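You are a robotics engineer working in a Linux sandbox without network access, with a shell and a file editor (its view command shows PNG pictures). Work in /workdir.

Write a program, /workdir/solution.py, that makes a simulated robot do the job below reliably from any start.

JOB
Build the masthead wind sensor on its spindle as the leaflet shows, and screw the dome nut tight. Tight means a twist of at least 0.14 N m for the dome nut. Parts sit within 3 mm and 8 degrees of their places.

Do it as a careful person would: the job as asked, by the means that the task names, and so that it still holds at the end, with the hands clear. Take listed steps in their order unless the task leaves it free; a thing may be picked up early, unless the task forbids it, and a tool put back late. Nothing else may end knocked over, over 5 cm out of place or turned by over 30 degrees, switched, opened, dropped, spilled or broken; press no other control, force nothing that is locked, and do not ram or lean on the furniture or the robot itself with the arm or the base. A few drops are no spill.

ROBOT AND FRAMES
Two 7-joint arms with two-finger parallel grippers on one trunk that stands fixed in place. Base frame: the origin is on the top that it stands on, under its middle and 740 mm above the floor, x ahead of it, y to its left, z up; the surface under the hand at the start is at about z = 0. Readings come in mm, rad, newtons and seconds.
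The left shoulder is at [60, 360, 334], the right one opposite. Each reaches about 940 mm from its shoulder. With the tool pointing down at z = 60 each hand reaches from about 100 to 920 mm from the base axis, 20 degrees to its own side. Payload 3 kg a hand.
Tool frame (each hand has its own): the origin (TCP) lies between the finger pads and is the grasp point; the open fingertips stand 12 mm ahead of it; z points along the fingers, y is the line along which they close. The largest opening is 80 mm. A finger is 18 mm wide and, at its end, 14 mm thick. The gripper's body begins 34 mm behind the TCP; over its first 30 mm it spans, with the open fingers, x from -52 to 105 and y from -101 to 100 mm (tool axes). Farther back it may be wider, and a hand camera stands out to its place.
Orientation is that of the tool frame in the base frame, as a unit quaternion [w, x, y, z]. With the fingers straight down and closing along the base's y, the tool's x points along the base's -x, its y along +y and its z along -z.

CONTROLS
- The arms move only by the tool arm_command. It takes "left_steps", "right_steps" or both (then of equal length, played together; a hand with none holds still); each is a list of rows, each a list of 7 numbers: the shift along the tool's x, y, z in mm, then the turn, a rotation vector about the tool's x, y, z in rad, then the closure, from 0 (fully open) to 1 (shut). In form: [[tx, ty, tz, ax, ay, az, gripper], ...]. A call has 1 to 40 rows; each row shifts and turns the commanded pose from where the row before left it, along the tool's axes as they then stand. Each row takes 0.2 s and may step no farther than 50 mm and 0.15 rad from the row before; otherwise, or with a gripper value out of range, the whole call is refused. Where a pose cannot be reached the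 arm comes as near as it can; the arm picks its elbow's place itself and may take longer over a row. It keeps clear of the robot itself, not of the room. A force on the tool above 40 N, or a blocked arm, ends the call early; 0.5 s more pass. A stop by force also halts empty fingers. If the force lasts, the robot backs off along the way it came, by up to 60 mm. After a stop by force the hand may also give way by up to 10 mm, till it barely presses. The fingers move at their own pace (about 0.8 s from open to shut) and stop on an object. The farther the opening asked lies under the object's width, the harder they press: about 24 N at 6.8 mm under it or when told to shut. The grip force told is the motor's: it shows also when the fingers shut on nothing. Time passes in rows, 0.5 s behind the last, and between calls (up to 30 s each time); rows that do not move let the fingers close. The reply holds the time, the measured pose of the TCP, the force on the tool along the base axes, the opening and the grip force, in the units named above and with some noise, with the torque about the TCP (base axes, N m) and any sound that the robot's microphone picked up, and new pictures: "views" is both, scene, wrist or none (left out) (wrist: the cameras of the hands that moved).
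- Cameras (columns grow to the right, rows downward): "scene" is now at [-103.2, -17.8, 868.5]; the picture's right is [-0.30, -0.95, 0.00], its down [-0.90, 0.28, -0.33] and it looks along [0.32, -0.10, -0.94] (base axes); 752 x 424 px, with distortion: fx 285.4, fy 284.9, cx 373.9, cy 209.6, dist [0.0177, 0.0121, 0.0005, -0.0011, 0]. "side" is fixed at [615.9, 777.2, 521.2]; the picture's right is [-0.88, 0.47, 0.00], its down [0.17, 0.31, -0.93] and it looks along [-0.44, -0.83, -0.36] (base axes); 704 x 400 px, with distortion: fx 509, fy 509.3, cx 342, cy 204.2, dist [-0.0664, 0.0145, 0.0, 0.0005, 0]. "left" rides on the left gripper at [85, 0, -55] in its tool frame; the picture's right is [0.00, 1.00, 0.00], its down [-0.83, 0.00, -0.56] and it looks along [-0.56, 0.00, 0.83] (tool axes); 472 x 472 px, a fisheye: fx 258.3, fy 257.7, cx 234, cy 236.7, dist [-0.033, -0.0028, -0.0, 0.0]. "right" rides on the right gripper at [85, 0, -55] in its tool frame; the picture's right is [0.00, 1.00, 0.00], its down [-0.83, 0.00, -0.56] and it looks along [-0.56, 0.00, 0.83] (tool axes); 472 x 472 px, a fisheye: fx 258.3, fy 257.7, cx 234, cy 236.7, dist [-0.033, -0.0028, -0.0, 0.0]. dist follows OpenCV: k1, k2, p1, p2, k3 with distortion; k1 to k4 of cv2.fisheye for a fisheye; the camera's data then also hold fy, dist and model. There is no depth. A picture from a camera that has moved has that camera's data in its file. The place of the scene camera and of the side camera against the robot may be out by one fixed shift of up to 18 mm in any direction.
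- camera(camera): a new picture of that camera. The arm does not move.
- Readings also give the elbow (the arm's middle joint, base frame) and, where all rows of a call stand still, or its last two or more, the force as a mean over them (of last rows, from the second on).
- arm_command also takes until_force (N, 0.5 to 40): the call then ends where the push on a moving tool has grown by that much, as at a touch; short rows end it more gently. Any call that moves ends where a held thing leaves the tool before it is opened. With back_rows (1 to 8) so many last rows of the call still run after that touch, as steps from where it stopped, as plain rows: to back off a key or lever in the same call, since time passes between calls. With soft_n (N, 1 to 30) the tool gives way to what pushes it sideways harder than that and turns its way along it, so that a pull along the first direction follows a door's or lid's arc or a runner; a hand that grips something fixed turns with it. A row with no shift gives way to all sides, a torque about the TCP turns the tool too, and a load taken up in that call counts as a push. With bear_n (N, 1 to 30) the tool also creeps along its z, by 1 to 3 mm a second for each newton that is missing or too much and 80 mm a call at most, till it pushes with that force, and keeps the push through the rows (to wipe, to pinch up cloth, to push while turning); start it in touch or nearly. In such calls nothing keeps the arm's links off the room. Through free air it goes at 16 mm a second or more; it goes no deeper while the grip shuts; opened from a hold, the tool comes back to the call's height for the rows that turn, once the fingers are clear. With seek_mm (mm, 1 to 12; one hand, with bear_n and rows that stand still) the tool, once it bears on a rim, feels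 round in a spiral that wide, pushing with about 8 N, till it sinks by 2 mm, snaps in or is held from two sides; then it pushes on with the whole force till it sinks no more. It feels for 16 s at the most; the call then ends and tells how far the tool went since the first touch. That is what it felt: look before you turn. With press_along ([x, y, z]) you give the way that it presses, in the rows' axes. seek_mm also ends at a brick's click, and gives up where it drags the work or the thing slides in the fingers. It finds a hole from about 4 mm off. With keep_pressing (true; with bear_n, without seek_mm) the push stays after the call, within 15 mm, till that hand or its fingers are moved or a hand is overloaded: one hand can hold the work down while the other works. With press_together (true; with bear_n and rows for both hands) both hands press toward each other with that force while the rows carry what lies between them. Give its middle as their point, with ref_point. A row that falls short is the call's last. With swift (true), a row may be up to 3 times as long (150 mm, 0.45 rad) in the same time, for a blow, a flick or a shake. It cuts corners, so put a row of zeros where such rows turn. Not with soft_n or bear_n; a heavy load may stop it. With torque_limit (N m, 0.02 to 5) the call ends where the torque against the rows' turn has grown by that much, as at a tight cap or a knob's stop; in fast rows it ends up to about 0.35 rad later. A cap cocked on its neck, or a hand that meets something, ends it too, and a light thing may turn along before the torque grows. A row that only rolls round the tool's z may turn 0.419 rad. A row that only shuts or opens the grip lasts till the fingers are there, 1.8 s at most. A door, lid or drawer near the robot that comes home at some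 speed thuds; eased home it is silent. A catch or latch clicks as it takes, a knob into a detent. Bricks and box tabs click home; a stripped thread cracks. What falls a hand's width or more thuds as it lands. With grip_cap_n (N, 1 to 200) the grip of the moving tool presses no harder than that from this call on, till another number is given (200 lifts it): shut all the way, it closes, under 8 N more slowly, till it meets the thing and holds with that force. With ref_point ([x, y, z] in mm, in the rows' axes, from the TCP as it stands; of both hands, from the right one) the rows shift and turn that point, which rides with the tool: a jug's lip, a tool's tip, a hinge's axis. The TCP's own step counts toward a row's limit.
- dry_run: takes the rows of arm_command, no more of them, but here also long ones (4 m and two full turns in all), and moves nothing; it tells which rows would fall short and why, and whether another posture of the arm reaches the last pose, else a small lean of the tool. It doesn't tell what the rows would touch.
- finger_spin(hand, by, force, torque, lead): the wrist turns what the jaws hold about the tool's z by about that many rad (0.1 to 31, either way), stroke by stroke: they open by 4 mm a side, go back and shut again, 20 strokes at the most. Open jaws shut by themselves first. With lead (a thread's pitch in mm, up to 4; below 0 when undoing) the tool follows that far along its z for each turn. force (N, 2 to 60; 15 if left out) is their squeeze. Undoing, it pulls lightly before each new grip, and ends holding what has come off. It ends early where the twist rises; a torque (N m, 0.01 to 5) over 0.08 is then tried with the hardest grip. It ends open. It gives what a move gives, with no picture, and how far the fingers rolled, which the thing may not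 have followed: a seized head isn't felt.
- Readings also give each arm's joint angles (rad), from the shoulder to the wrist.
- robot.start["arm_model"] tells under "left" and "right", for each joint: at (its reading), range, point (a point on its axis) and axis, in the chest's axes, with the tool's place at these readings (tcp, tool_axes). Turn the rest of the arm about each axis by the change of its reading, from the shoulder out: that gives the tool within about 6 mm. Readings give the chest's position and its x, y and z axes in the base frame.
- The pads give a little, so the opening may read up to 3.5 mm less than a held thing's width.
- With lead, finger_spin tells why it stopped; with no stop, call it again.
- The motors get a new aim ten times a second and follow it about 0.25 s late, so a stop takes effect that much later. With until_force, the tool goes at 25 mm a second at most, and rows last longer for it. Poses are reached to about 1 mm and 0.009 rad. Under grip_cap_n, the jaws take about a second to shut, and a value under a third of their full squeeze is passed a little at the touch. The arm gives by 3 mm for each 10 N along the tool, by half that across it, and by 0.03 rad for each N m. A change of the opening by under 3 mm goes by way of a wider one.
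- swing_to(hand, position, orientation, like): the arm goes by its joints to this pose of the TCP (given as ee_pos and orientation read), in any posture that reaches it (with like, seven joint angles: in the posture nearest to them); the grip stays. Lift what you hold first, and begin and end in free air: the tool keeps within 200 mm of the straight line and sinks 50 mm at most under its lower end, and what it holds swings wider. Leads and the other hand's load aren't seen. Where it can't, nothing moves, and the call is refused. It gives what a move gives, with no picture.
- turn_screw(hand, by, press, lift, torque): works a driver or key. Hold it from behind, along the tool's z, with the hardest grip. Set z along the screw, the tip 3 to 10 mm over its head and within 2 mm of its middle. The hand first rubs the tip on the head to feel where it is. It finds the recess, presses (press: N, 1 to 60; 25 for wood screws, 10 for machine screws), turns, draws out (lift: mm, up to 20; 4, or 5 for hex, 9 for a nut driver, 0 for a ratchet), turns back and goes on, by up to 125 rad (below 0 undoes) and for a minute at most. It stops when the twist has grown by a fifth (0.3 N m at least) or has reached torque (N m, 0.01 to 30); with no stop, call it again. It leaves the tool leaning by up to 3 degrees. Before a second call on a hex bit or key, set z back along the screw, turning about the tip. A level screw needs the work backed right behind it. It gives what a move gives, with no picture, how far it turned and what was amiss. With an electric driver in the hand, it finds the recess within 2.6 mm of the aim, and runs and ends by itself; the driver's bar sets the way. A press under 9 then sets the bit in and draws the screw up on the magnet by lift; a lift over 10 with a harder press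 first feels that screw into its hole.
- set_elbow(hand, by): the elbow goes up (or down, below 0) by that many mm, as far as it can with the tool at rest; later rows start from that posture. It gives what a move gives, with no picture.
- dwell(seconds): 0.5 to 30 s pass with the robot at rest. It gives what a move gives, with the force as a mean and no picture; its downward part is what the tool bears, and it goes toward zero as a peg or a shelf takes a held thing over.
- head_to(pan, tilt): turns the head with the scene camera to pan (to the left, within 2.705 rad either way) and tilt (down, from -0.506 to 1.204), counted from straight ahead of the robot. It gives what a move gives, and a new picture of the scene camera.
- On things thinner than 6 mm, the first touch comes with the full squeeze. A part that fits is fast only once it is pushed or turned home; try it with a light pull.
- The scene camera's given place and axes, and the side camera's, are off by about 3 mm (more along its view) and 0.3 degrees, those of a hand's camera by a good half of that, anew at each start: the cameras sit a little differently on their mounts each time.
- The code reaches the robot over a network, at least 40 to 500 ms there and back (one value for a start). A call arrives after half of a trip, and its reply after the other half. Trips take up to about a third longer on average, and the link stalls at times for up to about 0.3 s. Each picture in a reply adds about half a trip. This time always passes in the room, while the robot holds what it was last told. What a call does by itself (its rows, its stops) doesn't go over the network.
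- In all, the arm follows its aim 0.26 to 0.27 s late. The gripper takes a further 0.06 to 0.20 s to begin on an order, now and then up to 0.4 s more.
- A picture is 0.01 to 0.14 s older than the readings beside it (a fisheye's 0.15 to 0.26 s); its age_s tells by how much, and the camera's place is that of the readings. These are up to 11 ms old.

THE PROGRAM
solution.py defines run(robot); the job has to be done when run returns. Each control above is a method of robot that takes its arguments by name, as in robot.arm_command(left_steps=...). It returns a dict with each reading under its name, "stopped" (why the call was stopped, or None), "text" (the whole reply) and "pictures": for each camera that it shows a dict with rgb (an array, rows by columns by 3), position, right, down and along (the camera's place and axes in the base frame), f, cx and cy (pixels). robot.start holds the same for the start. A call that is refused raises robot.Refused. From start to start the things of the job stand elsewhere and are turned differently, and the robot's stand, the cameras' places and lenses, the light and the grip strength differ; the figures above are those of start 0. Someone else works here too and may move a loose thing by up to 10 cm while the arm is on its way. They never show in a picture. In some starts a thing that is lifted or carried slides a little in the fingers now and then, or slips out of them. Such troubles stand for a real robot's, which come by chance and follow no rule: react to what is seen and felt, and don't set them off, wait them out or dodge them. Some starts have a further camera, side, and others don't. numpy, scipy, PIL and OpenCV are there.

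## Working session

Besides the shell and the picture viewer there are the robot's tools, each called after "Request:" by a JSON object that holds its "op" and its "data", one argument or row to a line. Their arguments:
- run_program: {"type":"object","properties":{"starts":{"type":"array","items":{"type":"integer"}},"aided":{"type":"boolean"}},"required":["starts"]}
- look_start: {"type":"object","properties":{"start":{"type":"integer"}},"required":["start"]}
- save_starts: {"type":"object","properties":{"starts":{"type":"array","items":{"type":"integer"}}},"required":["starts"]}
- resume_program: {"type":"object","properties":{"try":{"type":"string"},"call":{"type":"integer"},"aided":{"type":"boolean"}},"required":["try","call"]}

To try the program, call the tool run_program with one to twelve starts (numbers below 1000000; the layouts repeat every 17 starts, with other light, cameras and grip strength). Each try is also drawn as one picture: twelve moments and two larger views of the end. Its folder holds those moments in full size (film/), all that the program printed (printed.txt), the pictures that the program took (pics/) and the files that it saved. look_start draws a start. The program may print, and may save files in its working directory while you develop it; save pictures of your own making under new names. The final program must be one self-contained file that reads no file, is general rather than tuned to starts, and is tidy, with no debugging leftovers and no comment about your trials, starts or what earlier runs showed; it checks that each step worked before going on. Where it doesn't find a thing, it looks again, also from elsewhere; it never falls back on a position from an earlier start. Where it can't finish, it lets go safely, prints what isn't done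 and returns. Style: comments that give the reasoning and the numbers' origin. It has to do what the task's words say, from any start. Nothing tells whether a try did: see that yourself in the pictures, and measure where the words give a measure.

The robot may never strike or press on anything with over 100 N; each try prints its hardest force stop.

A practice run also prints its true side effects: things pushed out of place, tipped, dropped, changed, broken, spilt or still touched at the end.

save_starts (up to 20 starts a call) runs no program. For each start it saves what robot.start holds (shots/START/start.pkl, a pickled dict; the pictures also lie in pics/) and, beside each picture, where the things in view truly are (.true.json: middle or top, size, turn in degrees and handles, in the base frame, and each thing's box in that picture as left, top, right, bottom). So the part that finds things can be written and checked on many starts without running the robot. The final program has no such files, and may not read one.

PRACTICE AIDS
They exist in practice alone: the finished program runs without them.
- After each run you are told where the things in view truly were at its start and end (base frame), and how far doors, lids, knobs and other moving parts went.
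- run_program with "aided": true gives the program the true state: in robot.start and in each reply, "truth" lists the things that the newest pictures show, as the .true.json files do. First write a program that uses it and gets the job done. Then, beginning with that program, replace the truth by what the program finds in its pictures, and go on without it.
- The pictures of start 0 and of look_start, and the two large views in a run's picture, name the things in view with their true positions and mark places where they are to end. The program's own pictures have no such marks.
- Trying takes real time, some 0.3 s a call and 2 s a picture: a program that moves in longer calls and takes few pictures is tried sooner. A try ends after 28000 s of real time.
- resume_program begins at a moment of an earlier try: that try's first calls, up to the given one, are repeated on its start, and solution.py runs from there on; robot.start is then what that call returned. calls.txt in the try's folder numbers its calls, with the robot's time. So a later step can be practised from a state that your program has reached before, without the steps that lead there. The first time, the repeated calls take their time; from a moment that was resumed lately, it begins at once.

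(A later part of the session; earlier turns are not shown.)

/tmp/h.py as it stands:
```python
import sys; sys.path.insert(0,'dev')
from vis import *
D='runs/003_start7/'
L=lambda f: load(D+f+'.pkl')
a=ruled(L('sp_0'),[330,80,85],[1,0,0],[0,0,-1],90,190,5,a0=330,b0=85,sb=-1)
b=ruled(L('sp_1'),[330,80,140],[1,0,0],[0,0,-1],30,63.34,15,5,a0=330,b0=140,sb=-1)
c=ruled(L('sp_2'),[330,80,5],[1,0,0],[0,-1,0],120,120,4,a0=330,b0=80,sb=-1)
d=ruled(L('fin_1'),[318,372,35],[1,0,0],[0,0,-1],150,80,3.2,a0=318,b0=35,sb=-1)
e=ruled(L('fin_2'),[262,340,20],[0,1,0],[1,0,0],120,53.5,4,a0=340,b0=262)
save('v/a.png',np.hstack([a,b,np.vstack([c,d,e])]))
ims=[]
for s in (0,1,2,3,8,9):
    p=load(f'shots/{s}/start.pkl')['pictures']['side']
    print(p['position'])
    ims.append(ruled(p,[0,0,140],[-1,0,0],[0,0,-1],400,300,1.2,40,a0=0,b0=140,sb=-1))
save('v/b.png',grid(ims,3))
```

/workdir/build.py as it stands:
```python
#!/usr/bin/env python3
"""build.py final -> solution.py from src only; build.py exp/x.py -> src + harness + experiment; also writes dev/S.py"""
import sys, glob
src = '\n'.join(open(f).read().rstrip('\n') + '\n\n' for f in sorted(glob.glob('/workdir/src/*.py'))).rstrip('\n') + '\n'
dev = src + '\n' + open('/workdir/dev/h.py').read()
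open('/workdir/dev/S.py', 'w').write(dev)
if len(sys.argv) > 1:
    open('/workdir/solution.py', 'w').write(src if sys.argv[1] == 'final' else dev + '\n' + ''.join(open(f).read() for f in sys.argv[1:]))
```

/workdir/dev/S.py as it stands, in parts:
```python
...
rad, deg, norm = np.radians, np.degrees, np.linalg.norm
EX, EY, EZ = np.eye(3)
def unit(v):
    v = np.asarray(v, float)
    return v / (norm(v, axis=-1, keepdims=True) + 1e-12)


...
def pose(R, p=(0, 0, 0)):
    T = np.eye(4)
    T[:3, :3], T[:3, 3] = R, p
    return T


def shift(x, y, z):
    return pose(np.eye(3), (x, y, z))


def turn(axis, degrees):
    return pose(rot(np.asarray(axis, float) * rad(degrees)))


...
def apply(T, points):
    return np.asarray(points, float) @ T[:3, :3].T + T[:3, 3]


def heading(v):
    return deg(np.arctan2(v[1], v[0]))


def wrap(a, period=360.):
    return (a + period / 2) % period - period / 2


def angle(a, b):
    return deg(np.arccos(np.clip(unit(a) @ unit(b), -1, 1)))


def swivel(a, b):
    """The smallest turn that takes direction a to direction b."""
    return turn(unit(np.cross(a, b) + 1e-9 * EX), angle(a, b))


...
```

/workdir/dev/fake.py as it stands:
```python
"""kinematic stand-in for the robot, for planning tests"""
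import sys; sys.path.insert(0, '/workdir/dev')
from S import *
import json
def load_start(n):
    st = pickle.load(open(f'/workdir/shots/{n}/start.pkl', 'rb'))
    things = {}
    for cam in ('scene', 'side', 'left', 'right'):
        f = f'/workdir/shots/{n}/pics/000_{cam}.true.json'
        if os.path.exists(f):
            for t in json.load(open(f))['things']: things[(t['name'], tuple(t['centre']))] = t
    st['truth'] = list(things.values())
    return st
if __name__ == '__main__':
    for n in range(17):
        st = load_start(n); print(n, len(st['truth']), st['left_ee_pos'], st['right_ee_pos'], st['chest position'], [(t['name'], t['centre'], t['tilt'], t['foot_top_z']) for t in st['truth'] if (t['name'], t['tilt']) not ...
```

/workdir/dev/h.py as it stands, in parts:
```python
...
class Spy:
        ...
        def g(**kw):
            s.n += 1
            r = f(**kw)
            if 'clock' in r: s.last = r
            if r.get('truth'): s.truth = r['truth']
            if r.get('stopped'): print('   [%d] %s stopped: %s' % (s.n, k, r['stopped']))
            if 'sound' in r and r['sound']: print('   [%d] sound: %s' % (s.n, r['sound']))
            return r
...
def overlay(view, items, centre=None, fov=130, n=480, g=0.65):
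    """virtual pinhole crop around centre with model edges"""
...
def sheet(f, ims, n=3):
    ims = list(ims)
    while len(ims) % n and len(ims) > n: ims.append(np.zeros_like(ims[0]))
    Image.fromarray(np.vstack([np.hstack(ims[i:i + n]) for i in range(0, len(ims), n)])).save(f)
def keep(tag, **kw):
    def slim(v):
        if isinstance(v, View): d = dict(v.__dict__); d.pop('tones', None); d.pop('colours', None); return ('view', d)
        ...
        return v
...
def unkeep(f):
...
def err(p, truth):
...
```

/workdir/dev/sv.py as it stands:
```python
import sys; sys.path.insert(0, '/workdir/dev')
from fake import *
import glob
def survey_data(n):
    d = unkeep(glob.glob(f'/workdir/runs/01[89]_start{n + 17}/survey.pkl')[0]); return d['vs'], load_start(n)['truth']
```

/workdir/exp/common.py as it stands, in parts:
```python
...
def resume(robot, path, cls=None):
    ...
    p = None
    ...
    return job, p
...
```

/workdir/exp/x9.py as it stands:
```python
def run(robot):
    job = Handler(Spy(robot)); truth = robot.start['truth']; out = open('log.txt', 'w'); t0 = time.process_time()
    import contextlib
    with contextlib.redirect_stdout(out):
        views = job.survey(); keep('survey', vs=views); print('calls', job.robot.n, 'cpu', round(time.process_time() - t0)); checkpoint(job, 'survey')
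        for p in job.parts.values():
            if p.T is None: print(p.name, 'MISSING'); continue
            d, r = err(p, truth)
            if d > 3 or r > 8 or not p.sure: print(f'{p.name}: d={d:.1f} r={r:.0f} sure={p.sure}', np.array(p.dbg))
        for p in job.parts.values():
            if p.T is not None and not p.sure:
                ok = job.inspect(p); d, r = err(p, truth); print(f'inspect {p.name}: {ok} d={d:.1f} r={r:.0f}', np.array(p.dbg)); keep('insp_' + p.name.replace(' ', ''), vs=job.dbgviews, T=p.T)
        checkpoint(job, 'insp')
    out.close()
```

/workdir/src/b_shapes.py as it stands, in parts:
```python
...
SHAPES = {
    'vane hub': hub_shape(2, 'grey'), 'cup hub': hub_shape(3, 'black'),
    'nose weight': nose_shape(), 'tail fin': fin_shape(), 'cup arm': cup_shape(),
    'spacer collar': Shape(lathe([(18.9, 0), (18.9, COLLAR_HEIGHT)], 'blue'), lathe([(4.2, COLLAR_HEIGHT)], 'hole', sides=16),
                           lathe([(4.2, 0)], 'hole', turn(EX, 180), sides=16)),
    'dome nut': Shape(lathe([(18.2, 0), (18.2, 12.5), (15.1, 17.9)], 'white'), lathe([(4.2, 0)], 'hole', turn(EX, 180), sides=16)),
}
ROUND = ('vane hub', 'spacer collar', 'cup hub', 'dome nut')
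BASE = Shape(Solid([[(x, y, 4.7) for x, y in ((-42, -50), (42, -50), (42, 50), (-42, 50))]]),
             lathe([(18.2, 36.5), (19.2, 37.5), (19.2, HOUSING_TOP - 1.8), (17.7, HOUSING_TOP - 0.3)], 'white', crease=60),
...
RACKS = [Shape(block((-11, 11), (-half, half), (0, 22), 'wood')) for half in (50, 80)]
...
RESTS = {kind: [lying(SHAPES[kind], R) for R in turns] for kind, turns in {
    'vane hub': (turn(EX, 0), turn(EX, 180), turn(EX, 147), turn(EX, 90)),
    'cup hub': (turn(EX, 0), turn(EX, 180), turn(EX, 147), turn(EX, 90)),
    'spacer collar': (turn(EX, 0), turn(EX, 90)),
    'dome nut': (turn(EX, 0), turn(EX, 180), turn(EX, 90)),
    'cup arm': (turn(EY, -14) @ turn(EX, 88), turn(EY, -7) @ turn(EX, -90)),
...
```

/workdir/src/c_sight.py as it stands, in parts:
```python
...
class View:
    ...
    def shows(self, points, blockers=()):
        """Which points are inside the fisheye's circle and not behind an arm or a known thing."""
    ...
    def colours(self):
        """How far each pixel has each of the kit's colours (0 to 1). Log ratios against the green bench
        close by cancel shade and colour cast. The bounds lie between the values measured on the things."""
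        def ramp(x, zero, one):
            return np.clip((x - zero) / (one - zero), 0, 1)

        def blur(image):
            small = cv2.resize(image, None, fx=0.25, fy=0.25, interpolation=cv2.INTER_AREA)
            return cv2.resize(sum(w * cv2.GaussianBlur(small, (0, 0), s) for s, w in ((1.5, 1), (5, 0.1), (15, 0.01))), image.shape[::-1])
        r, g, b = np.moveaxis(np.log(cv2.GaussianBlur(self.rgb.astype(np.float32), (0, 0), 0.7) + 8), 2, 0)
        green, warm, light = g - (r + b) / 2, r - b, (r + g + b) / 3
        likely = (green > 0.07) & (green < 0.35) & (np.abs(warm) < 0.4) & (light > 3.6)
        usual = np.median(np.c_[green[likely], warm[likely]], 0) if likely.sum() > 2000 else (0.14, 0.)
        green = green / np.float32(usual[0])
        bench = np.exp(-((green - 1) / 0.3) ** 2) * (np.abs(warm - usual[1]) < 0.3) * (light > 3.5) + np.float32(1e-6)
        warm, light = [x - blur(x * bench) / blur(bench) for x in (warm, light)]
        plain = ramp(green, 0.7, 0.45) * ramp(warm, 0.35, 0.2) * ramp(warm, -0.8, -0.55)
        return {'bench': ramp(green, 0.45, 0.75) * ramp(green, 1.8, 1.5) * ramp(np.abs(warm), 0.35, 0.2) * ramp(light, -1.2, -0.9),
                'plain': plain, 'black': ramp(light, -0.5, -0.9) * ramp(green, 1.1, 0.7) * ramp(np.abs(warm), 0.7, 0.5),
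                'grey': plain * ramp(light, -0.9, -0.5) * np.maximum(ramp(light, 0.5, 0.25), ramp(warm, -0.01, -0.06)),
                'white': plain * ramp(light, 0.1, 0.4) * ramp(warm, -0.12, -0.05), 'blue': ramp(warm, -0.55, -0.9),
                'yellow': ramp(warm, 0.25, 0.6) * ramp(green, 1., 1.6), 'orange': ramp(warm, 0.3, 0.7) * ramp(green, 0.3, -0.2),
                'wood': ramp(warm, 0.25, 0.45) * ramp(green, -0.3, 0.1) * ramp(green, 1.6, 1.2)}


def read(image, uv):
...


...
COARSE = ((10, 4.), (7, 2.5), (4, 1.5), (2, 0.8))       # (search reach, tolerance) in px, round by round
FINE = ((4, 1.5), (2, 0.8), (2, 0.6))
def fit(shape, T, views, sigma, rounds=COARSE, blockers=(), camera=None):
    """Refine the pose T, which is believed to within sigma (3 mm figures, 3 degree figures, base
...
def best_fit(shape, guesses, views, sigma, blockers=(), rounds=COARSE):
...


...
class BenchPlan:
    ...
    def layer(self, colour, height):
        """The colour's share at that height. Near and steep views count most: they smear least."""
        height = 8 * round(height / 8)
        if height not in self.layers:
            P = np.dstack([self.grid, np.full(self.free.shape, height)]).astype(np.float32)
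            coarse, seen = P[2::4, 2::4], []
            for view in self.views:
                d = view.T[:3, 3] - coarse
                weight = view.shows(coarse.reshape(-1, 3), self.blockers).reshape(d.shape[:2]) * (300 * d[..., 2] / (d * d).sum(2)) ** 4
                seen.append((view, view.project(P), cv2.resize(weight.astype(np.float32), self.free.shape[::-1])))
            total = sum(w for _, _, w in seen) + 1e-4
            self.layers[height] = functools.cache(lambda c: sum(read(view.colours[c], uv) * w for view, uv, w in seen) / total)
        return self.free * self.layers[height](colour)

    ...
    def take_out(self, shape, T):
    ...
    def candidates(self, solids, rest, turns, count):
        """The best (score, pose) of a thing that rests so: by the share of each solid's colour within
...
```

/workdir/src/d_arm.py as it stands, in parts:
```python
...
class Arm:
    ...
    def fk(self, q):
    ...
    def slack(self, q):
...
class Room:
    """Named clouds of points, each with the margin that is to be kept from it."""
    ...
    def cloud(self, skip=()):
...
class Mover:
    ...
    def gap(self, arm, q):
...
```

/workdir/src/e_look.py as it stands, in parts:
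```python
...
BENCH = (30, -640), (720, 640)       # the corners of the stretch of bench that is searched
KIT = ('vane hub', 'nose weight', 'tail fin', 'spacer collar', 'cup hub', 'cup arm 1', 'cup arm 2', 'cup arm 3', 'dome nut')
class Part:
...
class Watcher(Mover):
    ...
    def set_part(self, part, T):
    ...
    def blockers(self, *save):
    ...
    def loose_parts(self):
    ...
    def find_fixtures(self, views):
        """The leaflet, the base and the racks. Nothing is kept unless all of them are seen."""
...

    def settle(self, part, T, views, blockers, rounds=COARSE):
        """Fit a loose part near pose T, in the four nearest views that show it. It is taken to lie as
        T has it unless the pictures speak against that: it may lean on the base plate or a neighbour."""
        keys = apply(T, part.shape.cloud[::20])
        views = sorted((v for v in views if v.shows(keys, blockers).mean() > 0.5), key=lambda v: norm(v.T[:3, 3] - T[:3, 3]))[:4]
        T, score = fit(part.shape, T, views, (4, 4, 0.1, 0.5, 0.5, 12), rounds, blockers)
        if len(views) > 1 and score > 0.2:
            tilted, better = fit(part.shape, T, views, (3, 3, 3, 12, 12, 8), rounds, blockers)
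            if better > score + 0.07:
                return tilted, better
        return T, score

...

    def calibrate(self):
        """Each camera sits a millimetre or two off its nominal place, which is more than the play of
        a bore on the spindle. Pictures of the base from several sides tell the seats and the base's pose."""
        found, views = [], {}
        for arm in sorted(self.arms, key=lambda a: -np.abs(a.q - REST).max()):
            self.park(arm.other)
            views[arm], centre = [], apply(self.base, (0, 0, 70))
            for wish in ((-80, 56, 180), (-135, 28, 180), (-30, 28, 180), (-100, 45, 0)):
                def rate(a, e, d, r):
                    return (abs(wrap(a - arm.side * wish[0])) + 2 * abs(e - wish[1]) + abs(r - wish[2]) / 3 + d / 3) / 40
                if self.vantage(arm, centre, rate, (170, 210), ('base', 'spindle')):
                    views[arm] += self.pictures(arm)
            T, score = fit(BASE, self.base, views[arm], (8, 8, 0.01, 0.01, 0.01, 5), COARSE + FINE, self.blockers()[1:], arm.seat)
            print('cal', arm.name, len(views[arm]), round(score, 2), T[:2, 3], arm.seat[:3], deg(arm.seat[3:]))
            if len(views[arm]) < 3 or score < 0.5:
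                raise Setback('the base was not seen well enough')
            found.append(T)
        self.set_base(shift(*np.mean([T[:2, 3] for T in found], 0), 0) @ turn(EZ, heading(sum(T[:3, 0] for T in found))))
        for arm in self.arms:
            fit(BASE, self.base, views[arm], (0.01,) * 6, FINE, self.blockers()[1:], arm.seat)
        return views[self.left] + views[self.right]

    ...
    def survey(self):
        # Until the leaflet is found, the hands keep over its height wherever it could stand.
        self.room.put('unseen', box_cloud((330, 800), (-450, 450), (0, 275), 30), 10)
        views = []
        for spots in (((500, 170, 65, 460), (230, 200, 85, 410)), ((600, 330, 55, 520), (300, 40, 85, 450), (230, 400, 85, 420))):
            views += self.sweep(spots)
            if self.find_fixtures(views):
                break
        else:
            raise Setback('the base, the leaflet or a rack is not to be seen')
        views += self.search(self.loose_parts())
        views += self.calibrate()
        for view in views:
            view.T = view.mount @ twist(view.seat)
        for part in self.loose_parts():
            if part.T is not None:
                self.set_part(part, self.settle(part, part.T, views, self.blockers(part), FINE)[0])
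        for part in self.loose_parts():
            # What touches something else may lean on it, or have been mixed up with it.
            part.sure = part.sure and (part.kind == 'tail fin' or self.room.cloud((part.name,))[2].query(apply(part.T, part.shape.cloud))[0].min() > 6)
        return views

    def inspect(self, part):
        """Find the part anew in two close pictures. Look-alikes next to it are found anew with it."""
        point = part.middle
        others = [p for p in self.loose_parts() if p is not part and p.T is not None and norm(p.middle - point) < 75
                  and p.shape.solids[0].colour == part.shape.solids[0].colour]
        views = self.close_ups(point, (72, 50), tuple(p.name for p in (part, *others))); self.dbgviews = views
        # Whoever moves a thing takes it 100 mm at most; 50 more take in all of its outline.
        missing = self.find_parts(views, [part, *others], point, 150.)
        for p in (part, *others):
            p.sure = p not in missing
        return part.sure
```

View /workdir/v/a.png

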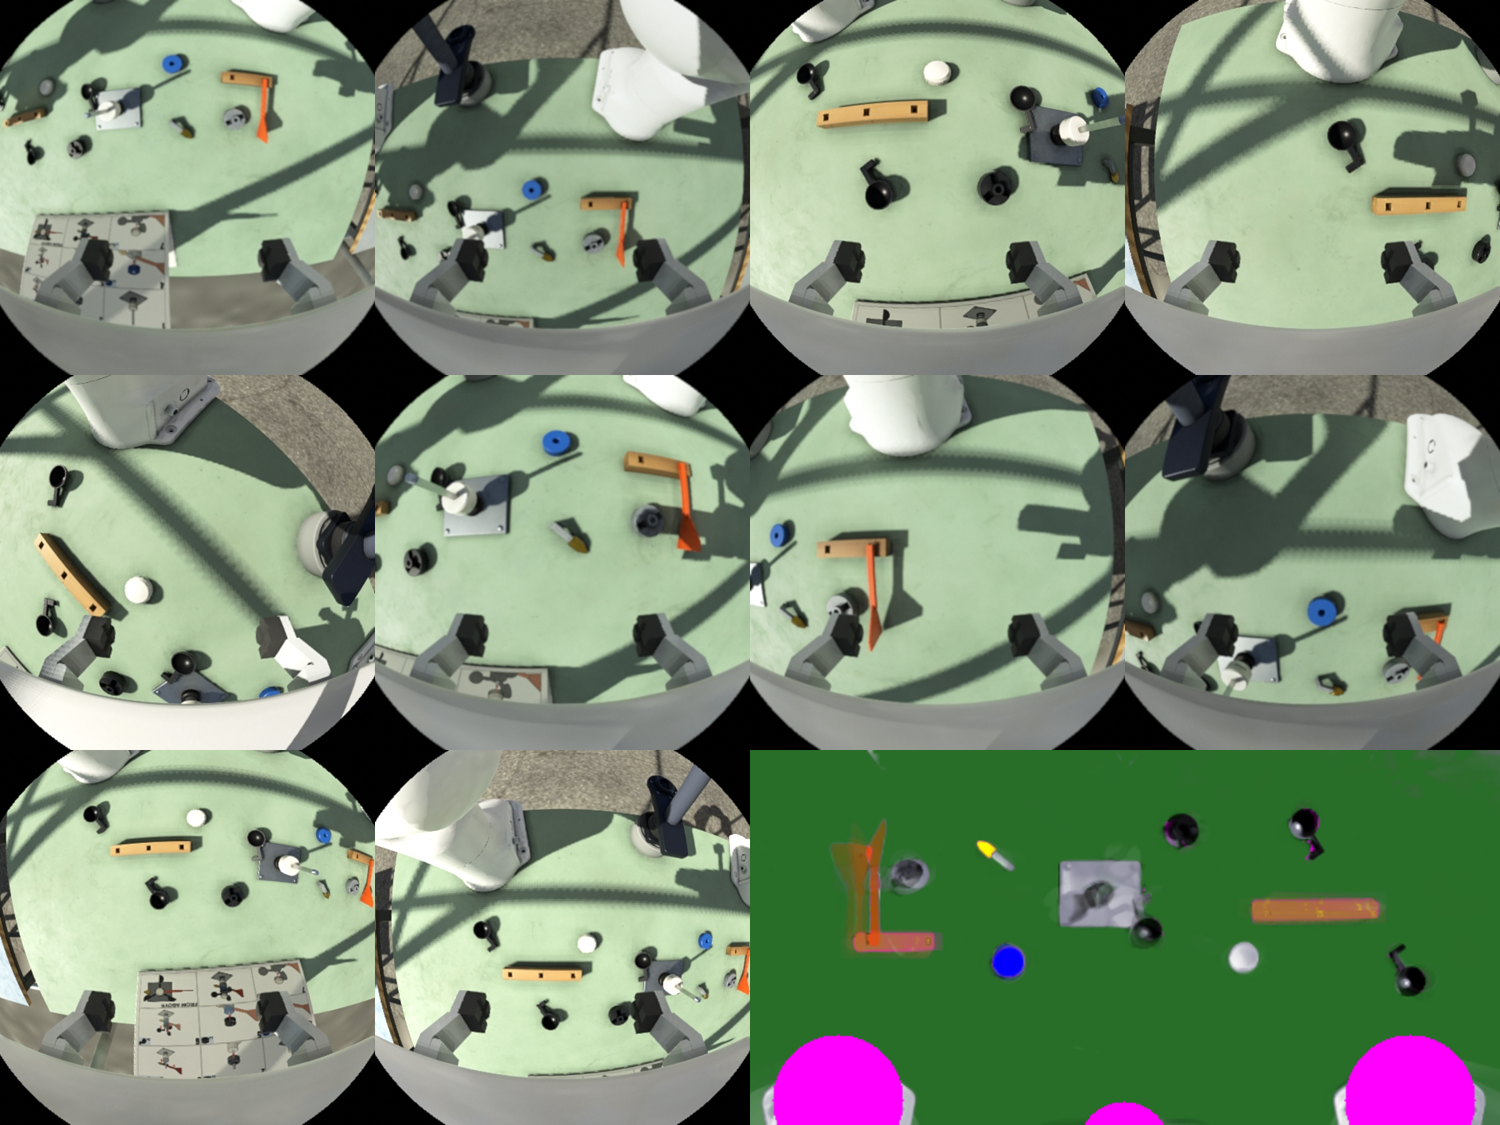

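```bash
cd /workdir && python3 - <<'EOF'
s=open('src/e_look.py').read()
a=s.index("    def settle"); b=s.index("    def calibrate")
s=s[:a]+'''    def settle(self, kind, T, views, blockers, rounds=COARSE):
        """Fit a loose part near pose T, in the four nearest views that show it. It is taken to lie
        flat unless the pictures speak against that: it may lean on the base plate or a neighbour."""
        shape, keys = SHAPES[kind], apply(T, SHAPES[kind].cloud[::20])
        views = sorted((v for v in views if v.shows(keys, blockers).mean() > 0.5), key=lambda v: norm(v.T[:3, 3] - T[:3, 3]))[:4]
        T, score = fit(shape, laid_flat(kind, T), views, (4, 4, 0.1, 0.5, 0.5, 12), rounds, blockers)
        if kind in SOCKETS and score > 0.2:
            T, score = best_fit(shape, socket_turns(kind, T), views, (1, 1, 0.1, 0.1, 0.1, 12), blockers, COARSE[2:])
        if len(views) > 1 and score > 0.2:
            tilted, better = fit(shape, T, views, (3, 3, 3, 12, 12, 8), rounds, blockers)
            if better > score + 0.07:
                return tilted, better
        return T, score

    def likeliest(self, kind, plan, close):
        """(worth, pose, usual) of the place where the plan's views best show a part of that kind.
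        In far views the unusual ways of lying are hard to tell, so they count less."""
        guesses, best, tries = [], (0., None, False), 5 if close else 3
        for k, rest in enumerate(RESTS[kind]):
            turns = [0] if kind in ROUND and abs(rest[2, 2]) > 0.99 else np.arange(0, 360, 12)
            guesses += [(0.7 * share - (k > 0) * (0.05 if close else 0.15), k, T)
                        for share, T in plan.candidates(SHAPES[kind].solids, rest, turns, tries) if share > 0.1]
        for share, k, T in sorted(guesses, key=lambda g: -g[0])[:2 * tries]:
            if share + 0.8 > best[0]:       # edge scores hardly exceed 0.8
                T, score = self.settle(kind, T, plan.views, plan.blockers, COARSE if close else COARSE[1:])
                if share + score > best[0]:
                    best = share + score, T, k == 0
        return best

    def find_parts(self, views, parts, around=None, reach=0.):
        """Place those of the parts that these views show, on the whole bench or (from close views)
        within reach of a point; return the others. In shade white passes for grey and grey for black,
        so the most certain part is placed first, and its spot is then closed to the others."""
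        close = around is not None
        plan = BenchPlan(views, *((around[:2] - reach, around[:2] + reach) if close else BENCH), self.blockers(*parts))
        missing, options = list(parts), {}
        for shape, T in plan.blockers[1:]:
            if shape not in RACKS:
                plan.take_out(shape, T)
        if self.parts['tail fin'] in parts:         # it stands in a rack; for the others the racks are left out
            options['tail fin'] = self.likeliest('tail fin', plan, close)
        for shape, T in self.fixtures[1:]:
            plan.take_out(shape, T)
        while missing:
            options = {kind: options.get(kind) or self.likeliest(kind, plan, close) for kind in dict.fromkeys(p.kind for p in missing)}
            part = max(missing, key=lambda p: options[p.kind][0])
            worth, T, usual = options.pop(part.kind); part.dbg = (usual, worth)
            if worth < 0.65:        # true parts come to 0.9 and more, chance likenesses to 0.6
                break
            self.set_part(part, T)
            plan.take_out(part.shape, T)
            part.sure = close or (usual and worth > 1.)
            missing.remove(part)
            options = {kind: o for kind, o in options.items() if o[1] is None or norm(apply(o[1], SHAPES[kind].mid) - part.middle) > 60}
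        return missing

'''+s[b:]
s=s.replace("self.set_part(part, self.settle(part, part.T, views, self.blockers(part), FINE)[0])","self.set_part(part, self.settle(part.kind, part.T, views, self.blockers(part), COARSE[1:])[0])")
s=s.replace('''        missing = self.find_parts(views, [part, *others], point, 150.)
        for p in (part, *others):
            p.sure = p not in missing
''','''        for p in self.find_parts(views, [part, *others], point, 150.):
            p.sure = False
''')
open('src/e_look.py','w').write(s)
s=open('src/b_shapes.py').read()
s=s.replace("ROUND = ('vane hub', 'spacer collar', 'cup hub', 'dome nut')","ROUND = ('vane hub', 'spacer collar', 'cup hub', 'dome nut')\nSOCKETS = {'vane hub': 2, 'cup hub': 3}")
s+='''

def laid_flat(kind, T):
    """Pose T, put into the way of resting that is nearest to it."""
    mid, upright = SHAPES[kind].mid, T[2, :3]
    if kind in ROUND:       # only the slant of its axis counts
        rest = min(RESTS[kind], key=lambda R: abs(R[2, 2] - upright[2]))
        upright = np.r_[unit(upright[:2] + 1e-9) * norm(rest[2, :2]), rest[2, 2]]
    else:
        rest = min(RESTS[kind], key=lambda R: angle(R[2, :3], upright))
        upright = rest[2, :3]
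    R = swivel(T[:3, :3] @ upright, EZ) @ pose(T[:3, :3])
    return shift(*apply(T, mid)[:2], apply(rest, mid)[2]) @ R @ shift(*-mid)


def socket_turns(kind, T):
    return [T @ turn(EZ, a) for a in range(0, 360 // SOCKETS[kind], 20)]
'''
open('src/b_shapes.py','w').write(s)
s=open('src/c_sight.py').read()
s=s.replace("'grey': plain * ramp(light, -0.9, -0.5) *","'grey': plain * ramp(light, -1.3, -0.7) *").replace("(d * d).sum(2)) ** 4","(d * d).sum(2)) ** 3")
open('src/c_sight.py','w').write(s)
EOF
python3 build.py; cd dev; cat > t2.py <<'EOF'
from sv import *
for n in map(int,sys.argv[1:]):
    truth=load_start(n%17)['truth']; t0=time.time()
    if n<17: vs=survey_data(n)[0]
    else:
        vs=unkeep(glob.glob(f'/workdir/runs/*_start{n}/survey.pkl')[-1])['vs'][4:10]
        for v in vs: v.T=v.mount
    job = Watcher.__new__(Watcher); job.room = Room(); job.parts = {k:Part(k) for k in KIT}; job.fixtures=[]
    job.find_fixtures(vs if n<17 else unkeep(glob.glob(f'/workdir/runs/*_start{n}/survey.pkl')[-1])['vs'][:4]); t1=time.time()
    miss=job.find_parts(vs,job.loose_parts()); out=f'{n}: {time.time()-t1:.0f}s miss {[p.name for p in miss]} worths {min(p.dbg[1] for p in job.parts.values() if p.T is not None):.2f} unsure {sum(not p.sure for p in job.parts.values())}'
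    for p in job.parts.values():
        if p.T is None: continue
        d,r=err(p,truth)
        if p.kind in SOCKETS:
            e=wrap(heading(p.T[:3,0])-[t for t in truth if t['name']==p.kind][0]['yaw'],360/SOCKETS[p.kind]); out+=f' {p.name[0]}{e:.0f}'
        if d>7 or r>12: out+=f'\n   {p.name}: d={d:.1f} r={r:.0f} {np.array(p.dbg)} {p.sure}'
    print(out,flush=True)
EOF
(python3 t2.py 34 36 38 39 0 1 2 3 4 5 6 7 > /tmp/a.txt & python3 t2.py 41 48 49 8 9 10 11 12 13 14 15 16 > /tmp/b.txt; wait); cat /tmp/a.txt /tmp/b.txt
```

```text
34: 38s miss [] worths 1.01 unsure 0 v1 c-0
36: 35s miss [] worths 0.82 unsure 3 v-0 c0
   cup arm 2: d=18.8 r=95 [1.   0.89] False
38: 25s miss [] worths 0.88 unsure 2 v-0
   nose weight: d=2.5 r=175 [0.   0.88] False c0
39: 25s miss [] worths 0.94 unsure 3 v-1 c0
   cup arm 3: d=2.8 r=15 [1.   0.94] False
0: 22s miss [] worths 0.89 unsure 1 v0 c1
1: 19s miss [] worths 1.01 unsure 0 v-0 c1
2: 23s miss [] worths 0.85 unsure 2 v0 c-1
   cup arm 2: d=16.6 r=98 [1.   0.94] False
3: 16s miss [] worths 1.07 unsure 0 v0 c-0
4: 18s miss [] worths 0.96 unsure 2 v0
   nose weight: d=6.5 r=96 [1. 1.] False c0
   cup arm 3: d=3.5 r=18 [1.   0.96] False
5: 21s miss [] worths 0.85 unsure 1 v-0 c-1
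   cup arm 3: d=7.6 r=13 [1.   0.85] False
6: 20s miss [] worths 1.01 unsure 0 v1 c0
7: 17s miss [] worths 1.01 unsure 0 v0 c1
41: 35s miss [] worths 1.06 unsure 0 v0 c0
48: 29s miss [] worths 0.90 unsure 2 v1 c0
49: 28s miss [] worths 0.95 unsure 2 v0 c0
8: 21s miss [] worths 0.98 unsure 3 v-0 c-0
9: 26s miss [] worths 1.00 unsure 1 v0 c-2
   cup arm 2: d=3.8 r=14 [1.   1.02] True
10: 21s miss [] worths 1.07 unsure 0 v-0 c0
11: 22s miss [] worths 0.98 unsure 1 v-1 c-0
12: 22s miss [] worths 0.93 unsure 1 v-2 c-0
13: 20s miss [] worths 0.95 unsure 1 v0 c0
14: 21s miss [] worths 0.73 unsure 1 v-0
   nose weight: d=11.2 r=42 [1.   0.73] False c-2
15: 18s miss [] worths 0.75 unsure 1 v-0 c2
   cup arm 3: d=402.8 r=93 [1.   0.75] False
16: 21s miss [] worths 0.94 unsure 1 v-0 c1
```

```bash
cd /workdir && cat > exp/x10.py <<'EOF'
def run(robot):
    job, p = resume(robot, '020_start38/ck_survey.pkl')
    old = job.swing
    def swing(arm, q, T):
        q0 = arm.q.copy(); Q = np.linspace(q0, q, 9)
        try: old(arm, q, T)
        except Setback as e:
            print(arm.name, q0, q, '\n', arm.fk(Q)[:, :3, 3].round().tolist(), job.gap(arm, Q), arm.slack(Q))
            for f in (0.25, 0.5, 0.75, 1):
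                qq = q0 + f * (q - q0)
                try: old(arm, qq, arm.fk(qq)[0]); print(f, 'ok', arm.q - qq)
                except Setback as e: print(f, e)
    job.swing = swing
    for p in job.parts.values():
        if p.T is not None and not p.sure:
            ok = job.inspect(p); d, r = err(p, load(robot)); print(f'inspect {p.name}: {ok} d={d:.1f} r={r:.0f}', np.array(p.dbg)); keep('insp_' + p.name.replace(' ', ''), vs=job.dbgviews, T=p.T)
            sheet(p.name[:3] + '.png', [overlay(v, [(p.shape, p.T)]) for v in job.dbgviews])
def load(robot): return json.load(open('/workdir/shots/4/pics/000_scene.true.json'))['things']
import json
EOF
python3 build.py exp/common.py exp/x10.py
```

```text
(no output)
```

Request:
{"op": "resume_program", "data": {
  "try": "020_start38",
  "call": 65,
  "aided": true
}}

```text
start 38: the program ran to its end; ended at 172 s after 31 calls; force stops 4, the hardest at 53 N; side effects: none; picture: runs/021_start38/film.png
truly, at the start (base frame, mm): vane hub middle [354.0, -150.0, 15.0], turned 98.0 degrees; spacer collar middle [245.0, 153.0, 8.0], turned 141.0 degrees; cup hub middle [137.0, -2.0, 15.0], turned 146.0 degrees; tail fin middle [268.0, 322.0, 34.0], turned 0.0 degrees; nose weight middle [228.0, 35.0, 12.0], turned 34.0 degrees; cup arm middle [344.0, 193.0, 7.0], turned 124.0 degrees; cup arm middle [221.0, -264.0, 7.0], turned 114.0 degrees; cup arm middle [310.0, -92.0, 7.0], turned 98.0 degrees; dome nut middle [374.0, -8.0, 11.0], turned -88.0 degrees; leaflet middle [561.0, -93.0, 133.0], turned -95.0 degrees
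truly, at the end (base frame, mm): vane hub middle [354.0, -150.0, 15.0], turned 98.0 degrees; spacer collar middle [245.0, 153.0, 8.0], turned 141.0 degrees; cup hub middle [137.0, -2.0, 15.0], turned 146.0 degrees; tail fin middle [268.0, 322.0, 34.0], turned 0.0 degrees; nose weight middle [228.0, 35.0, 12.0], turned 34.0 degrees; cup arm middle [344.0, 193.0, 7.0], turned 124.0 degrees; cup arm middle [221.0, -264.0, 7.0], turned 114.0 degrees; cup arm middle [310.0, -92.0, 7.0], turned 98.0 degrees; dome nut middle [374.0, -8.0, 11.0], turned -88.0 degrees
left [-0.07  0.7   1.14  2.   -0.56  1.36 -0.3 ] [-1.03  0.42  1.86  2.89 -1.13  0.4   0.83] 
 [[345.0, -50.0, 163.0], [346.0, -43.0, 166.0], [343.0, -36.0, 169.0], [336.0, -27.0, 171.0], [323.0, -18.0, 170.0], [306.0, -6.0, 167.0], [283.0, 8.0, 161.0], [255.0, 25.0, 151.0], [221.0, 46.0, 139.0]] [12. 12. 12. 12. 12. 12. 12. 12. 12.] [1.03 0.92 0.81 0.7  0.59 0.48 0.37 0.26 0.15]
0.25 ok [ 0.01 -0.04 -0.02  0.    0.03 -0.02 -0.02]
0.5 ok [ 0.   -0.03 -0.01  0.    0.03 -0.02 -0.02]
0.75 ok [-0.01 -0.01  0.    0.    0.   -0.01  0.  ]
1 a swing was refused: it found no way there; nothing moved
   [78] swing_to stopped: stopped (left hand): the force on the tool passed its limit at 40 N (the readings are from after the stop); the commanded pose is now the measured one
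left [-0.8   0.48  1.68  2.67 -0.98  0.63  0.55] [-0.48  0.48  1.24  2.79 -1.58  0.39  1.18] 
 [[284.0, 9.0, 161.0], [280.0, 12.0, 149.0], [274.0, 15.0, 138.0], [268.0, 19.0, 128.0], [261.0, 23.0, 117.0], [252.0, 27.0, 107.0], [243.0, 33.0, 97.0], [232.0, 39.0, 88.0], [221.0, 46.0, 79.0]] [12.   12.   12.    9.84  0.85 -7.52 -3.19  6.83  9.16] [0.36 0.35 0.34 0.32 0.31 0.29 0.28 0.27 0.25]
0.25 ok [-0.   -0.01  0.    0.    0.01 -0.01 -0.01]
0.5 ok [ 0.01 -0.03 -0.    0.    0.02 -0.02 -0.01]
   [81] swing_to stopped: stopped (left hand): the force on the tool passed its limit at 40 N (the readings are from after the stop); the commanded pose is now the measured one
0.75 stopped (left hand): the force on the tool passed its limit at 40 N (the readings are from after the stop); the commanded pose is now the measured one
   [82] swing_to stopped: stopped (left hand): the force on the tool passed its limit at 40 N (the readings are from after the stop); the commanded pose is now the measured one
1 stopped (left hand): the force on the tool passed its limit at 40 N (the readings are from after the stop); the commanded pose is now the measured one
   [83] dwell stopped: stopped (left hand): the force on the tool passed its limit at 53 N (the readings are from after the stop); the commanded pose is now the measured one
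inspect nose weight: True d=0.7 r=180 [0.   1.16]
inspect cup arm 1: True d=0.3 r=0 [1.   1.15]
```

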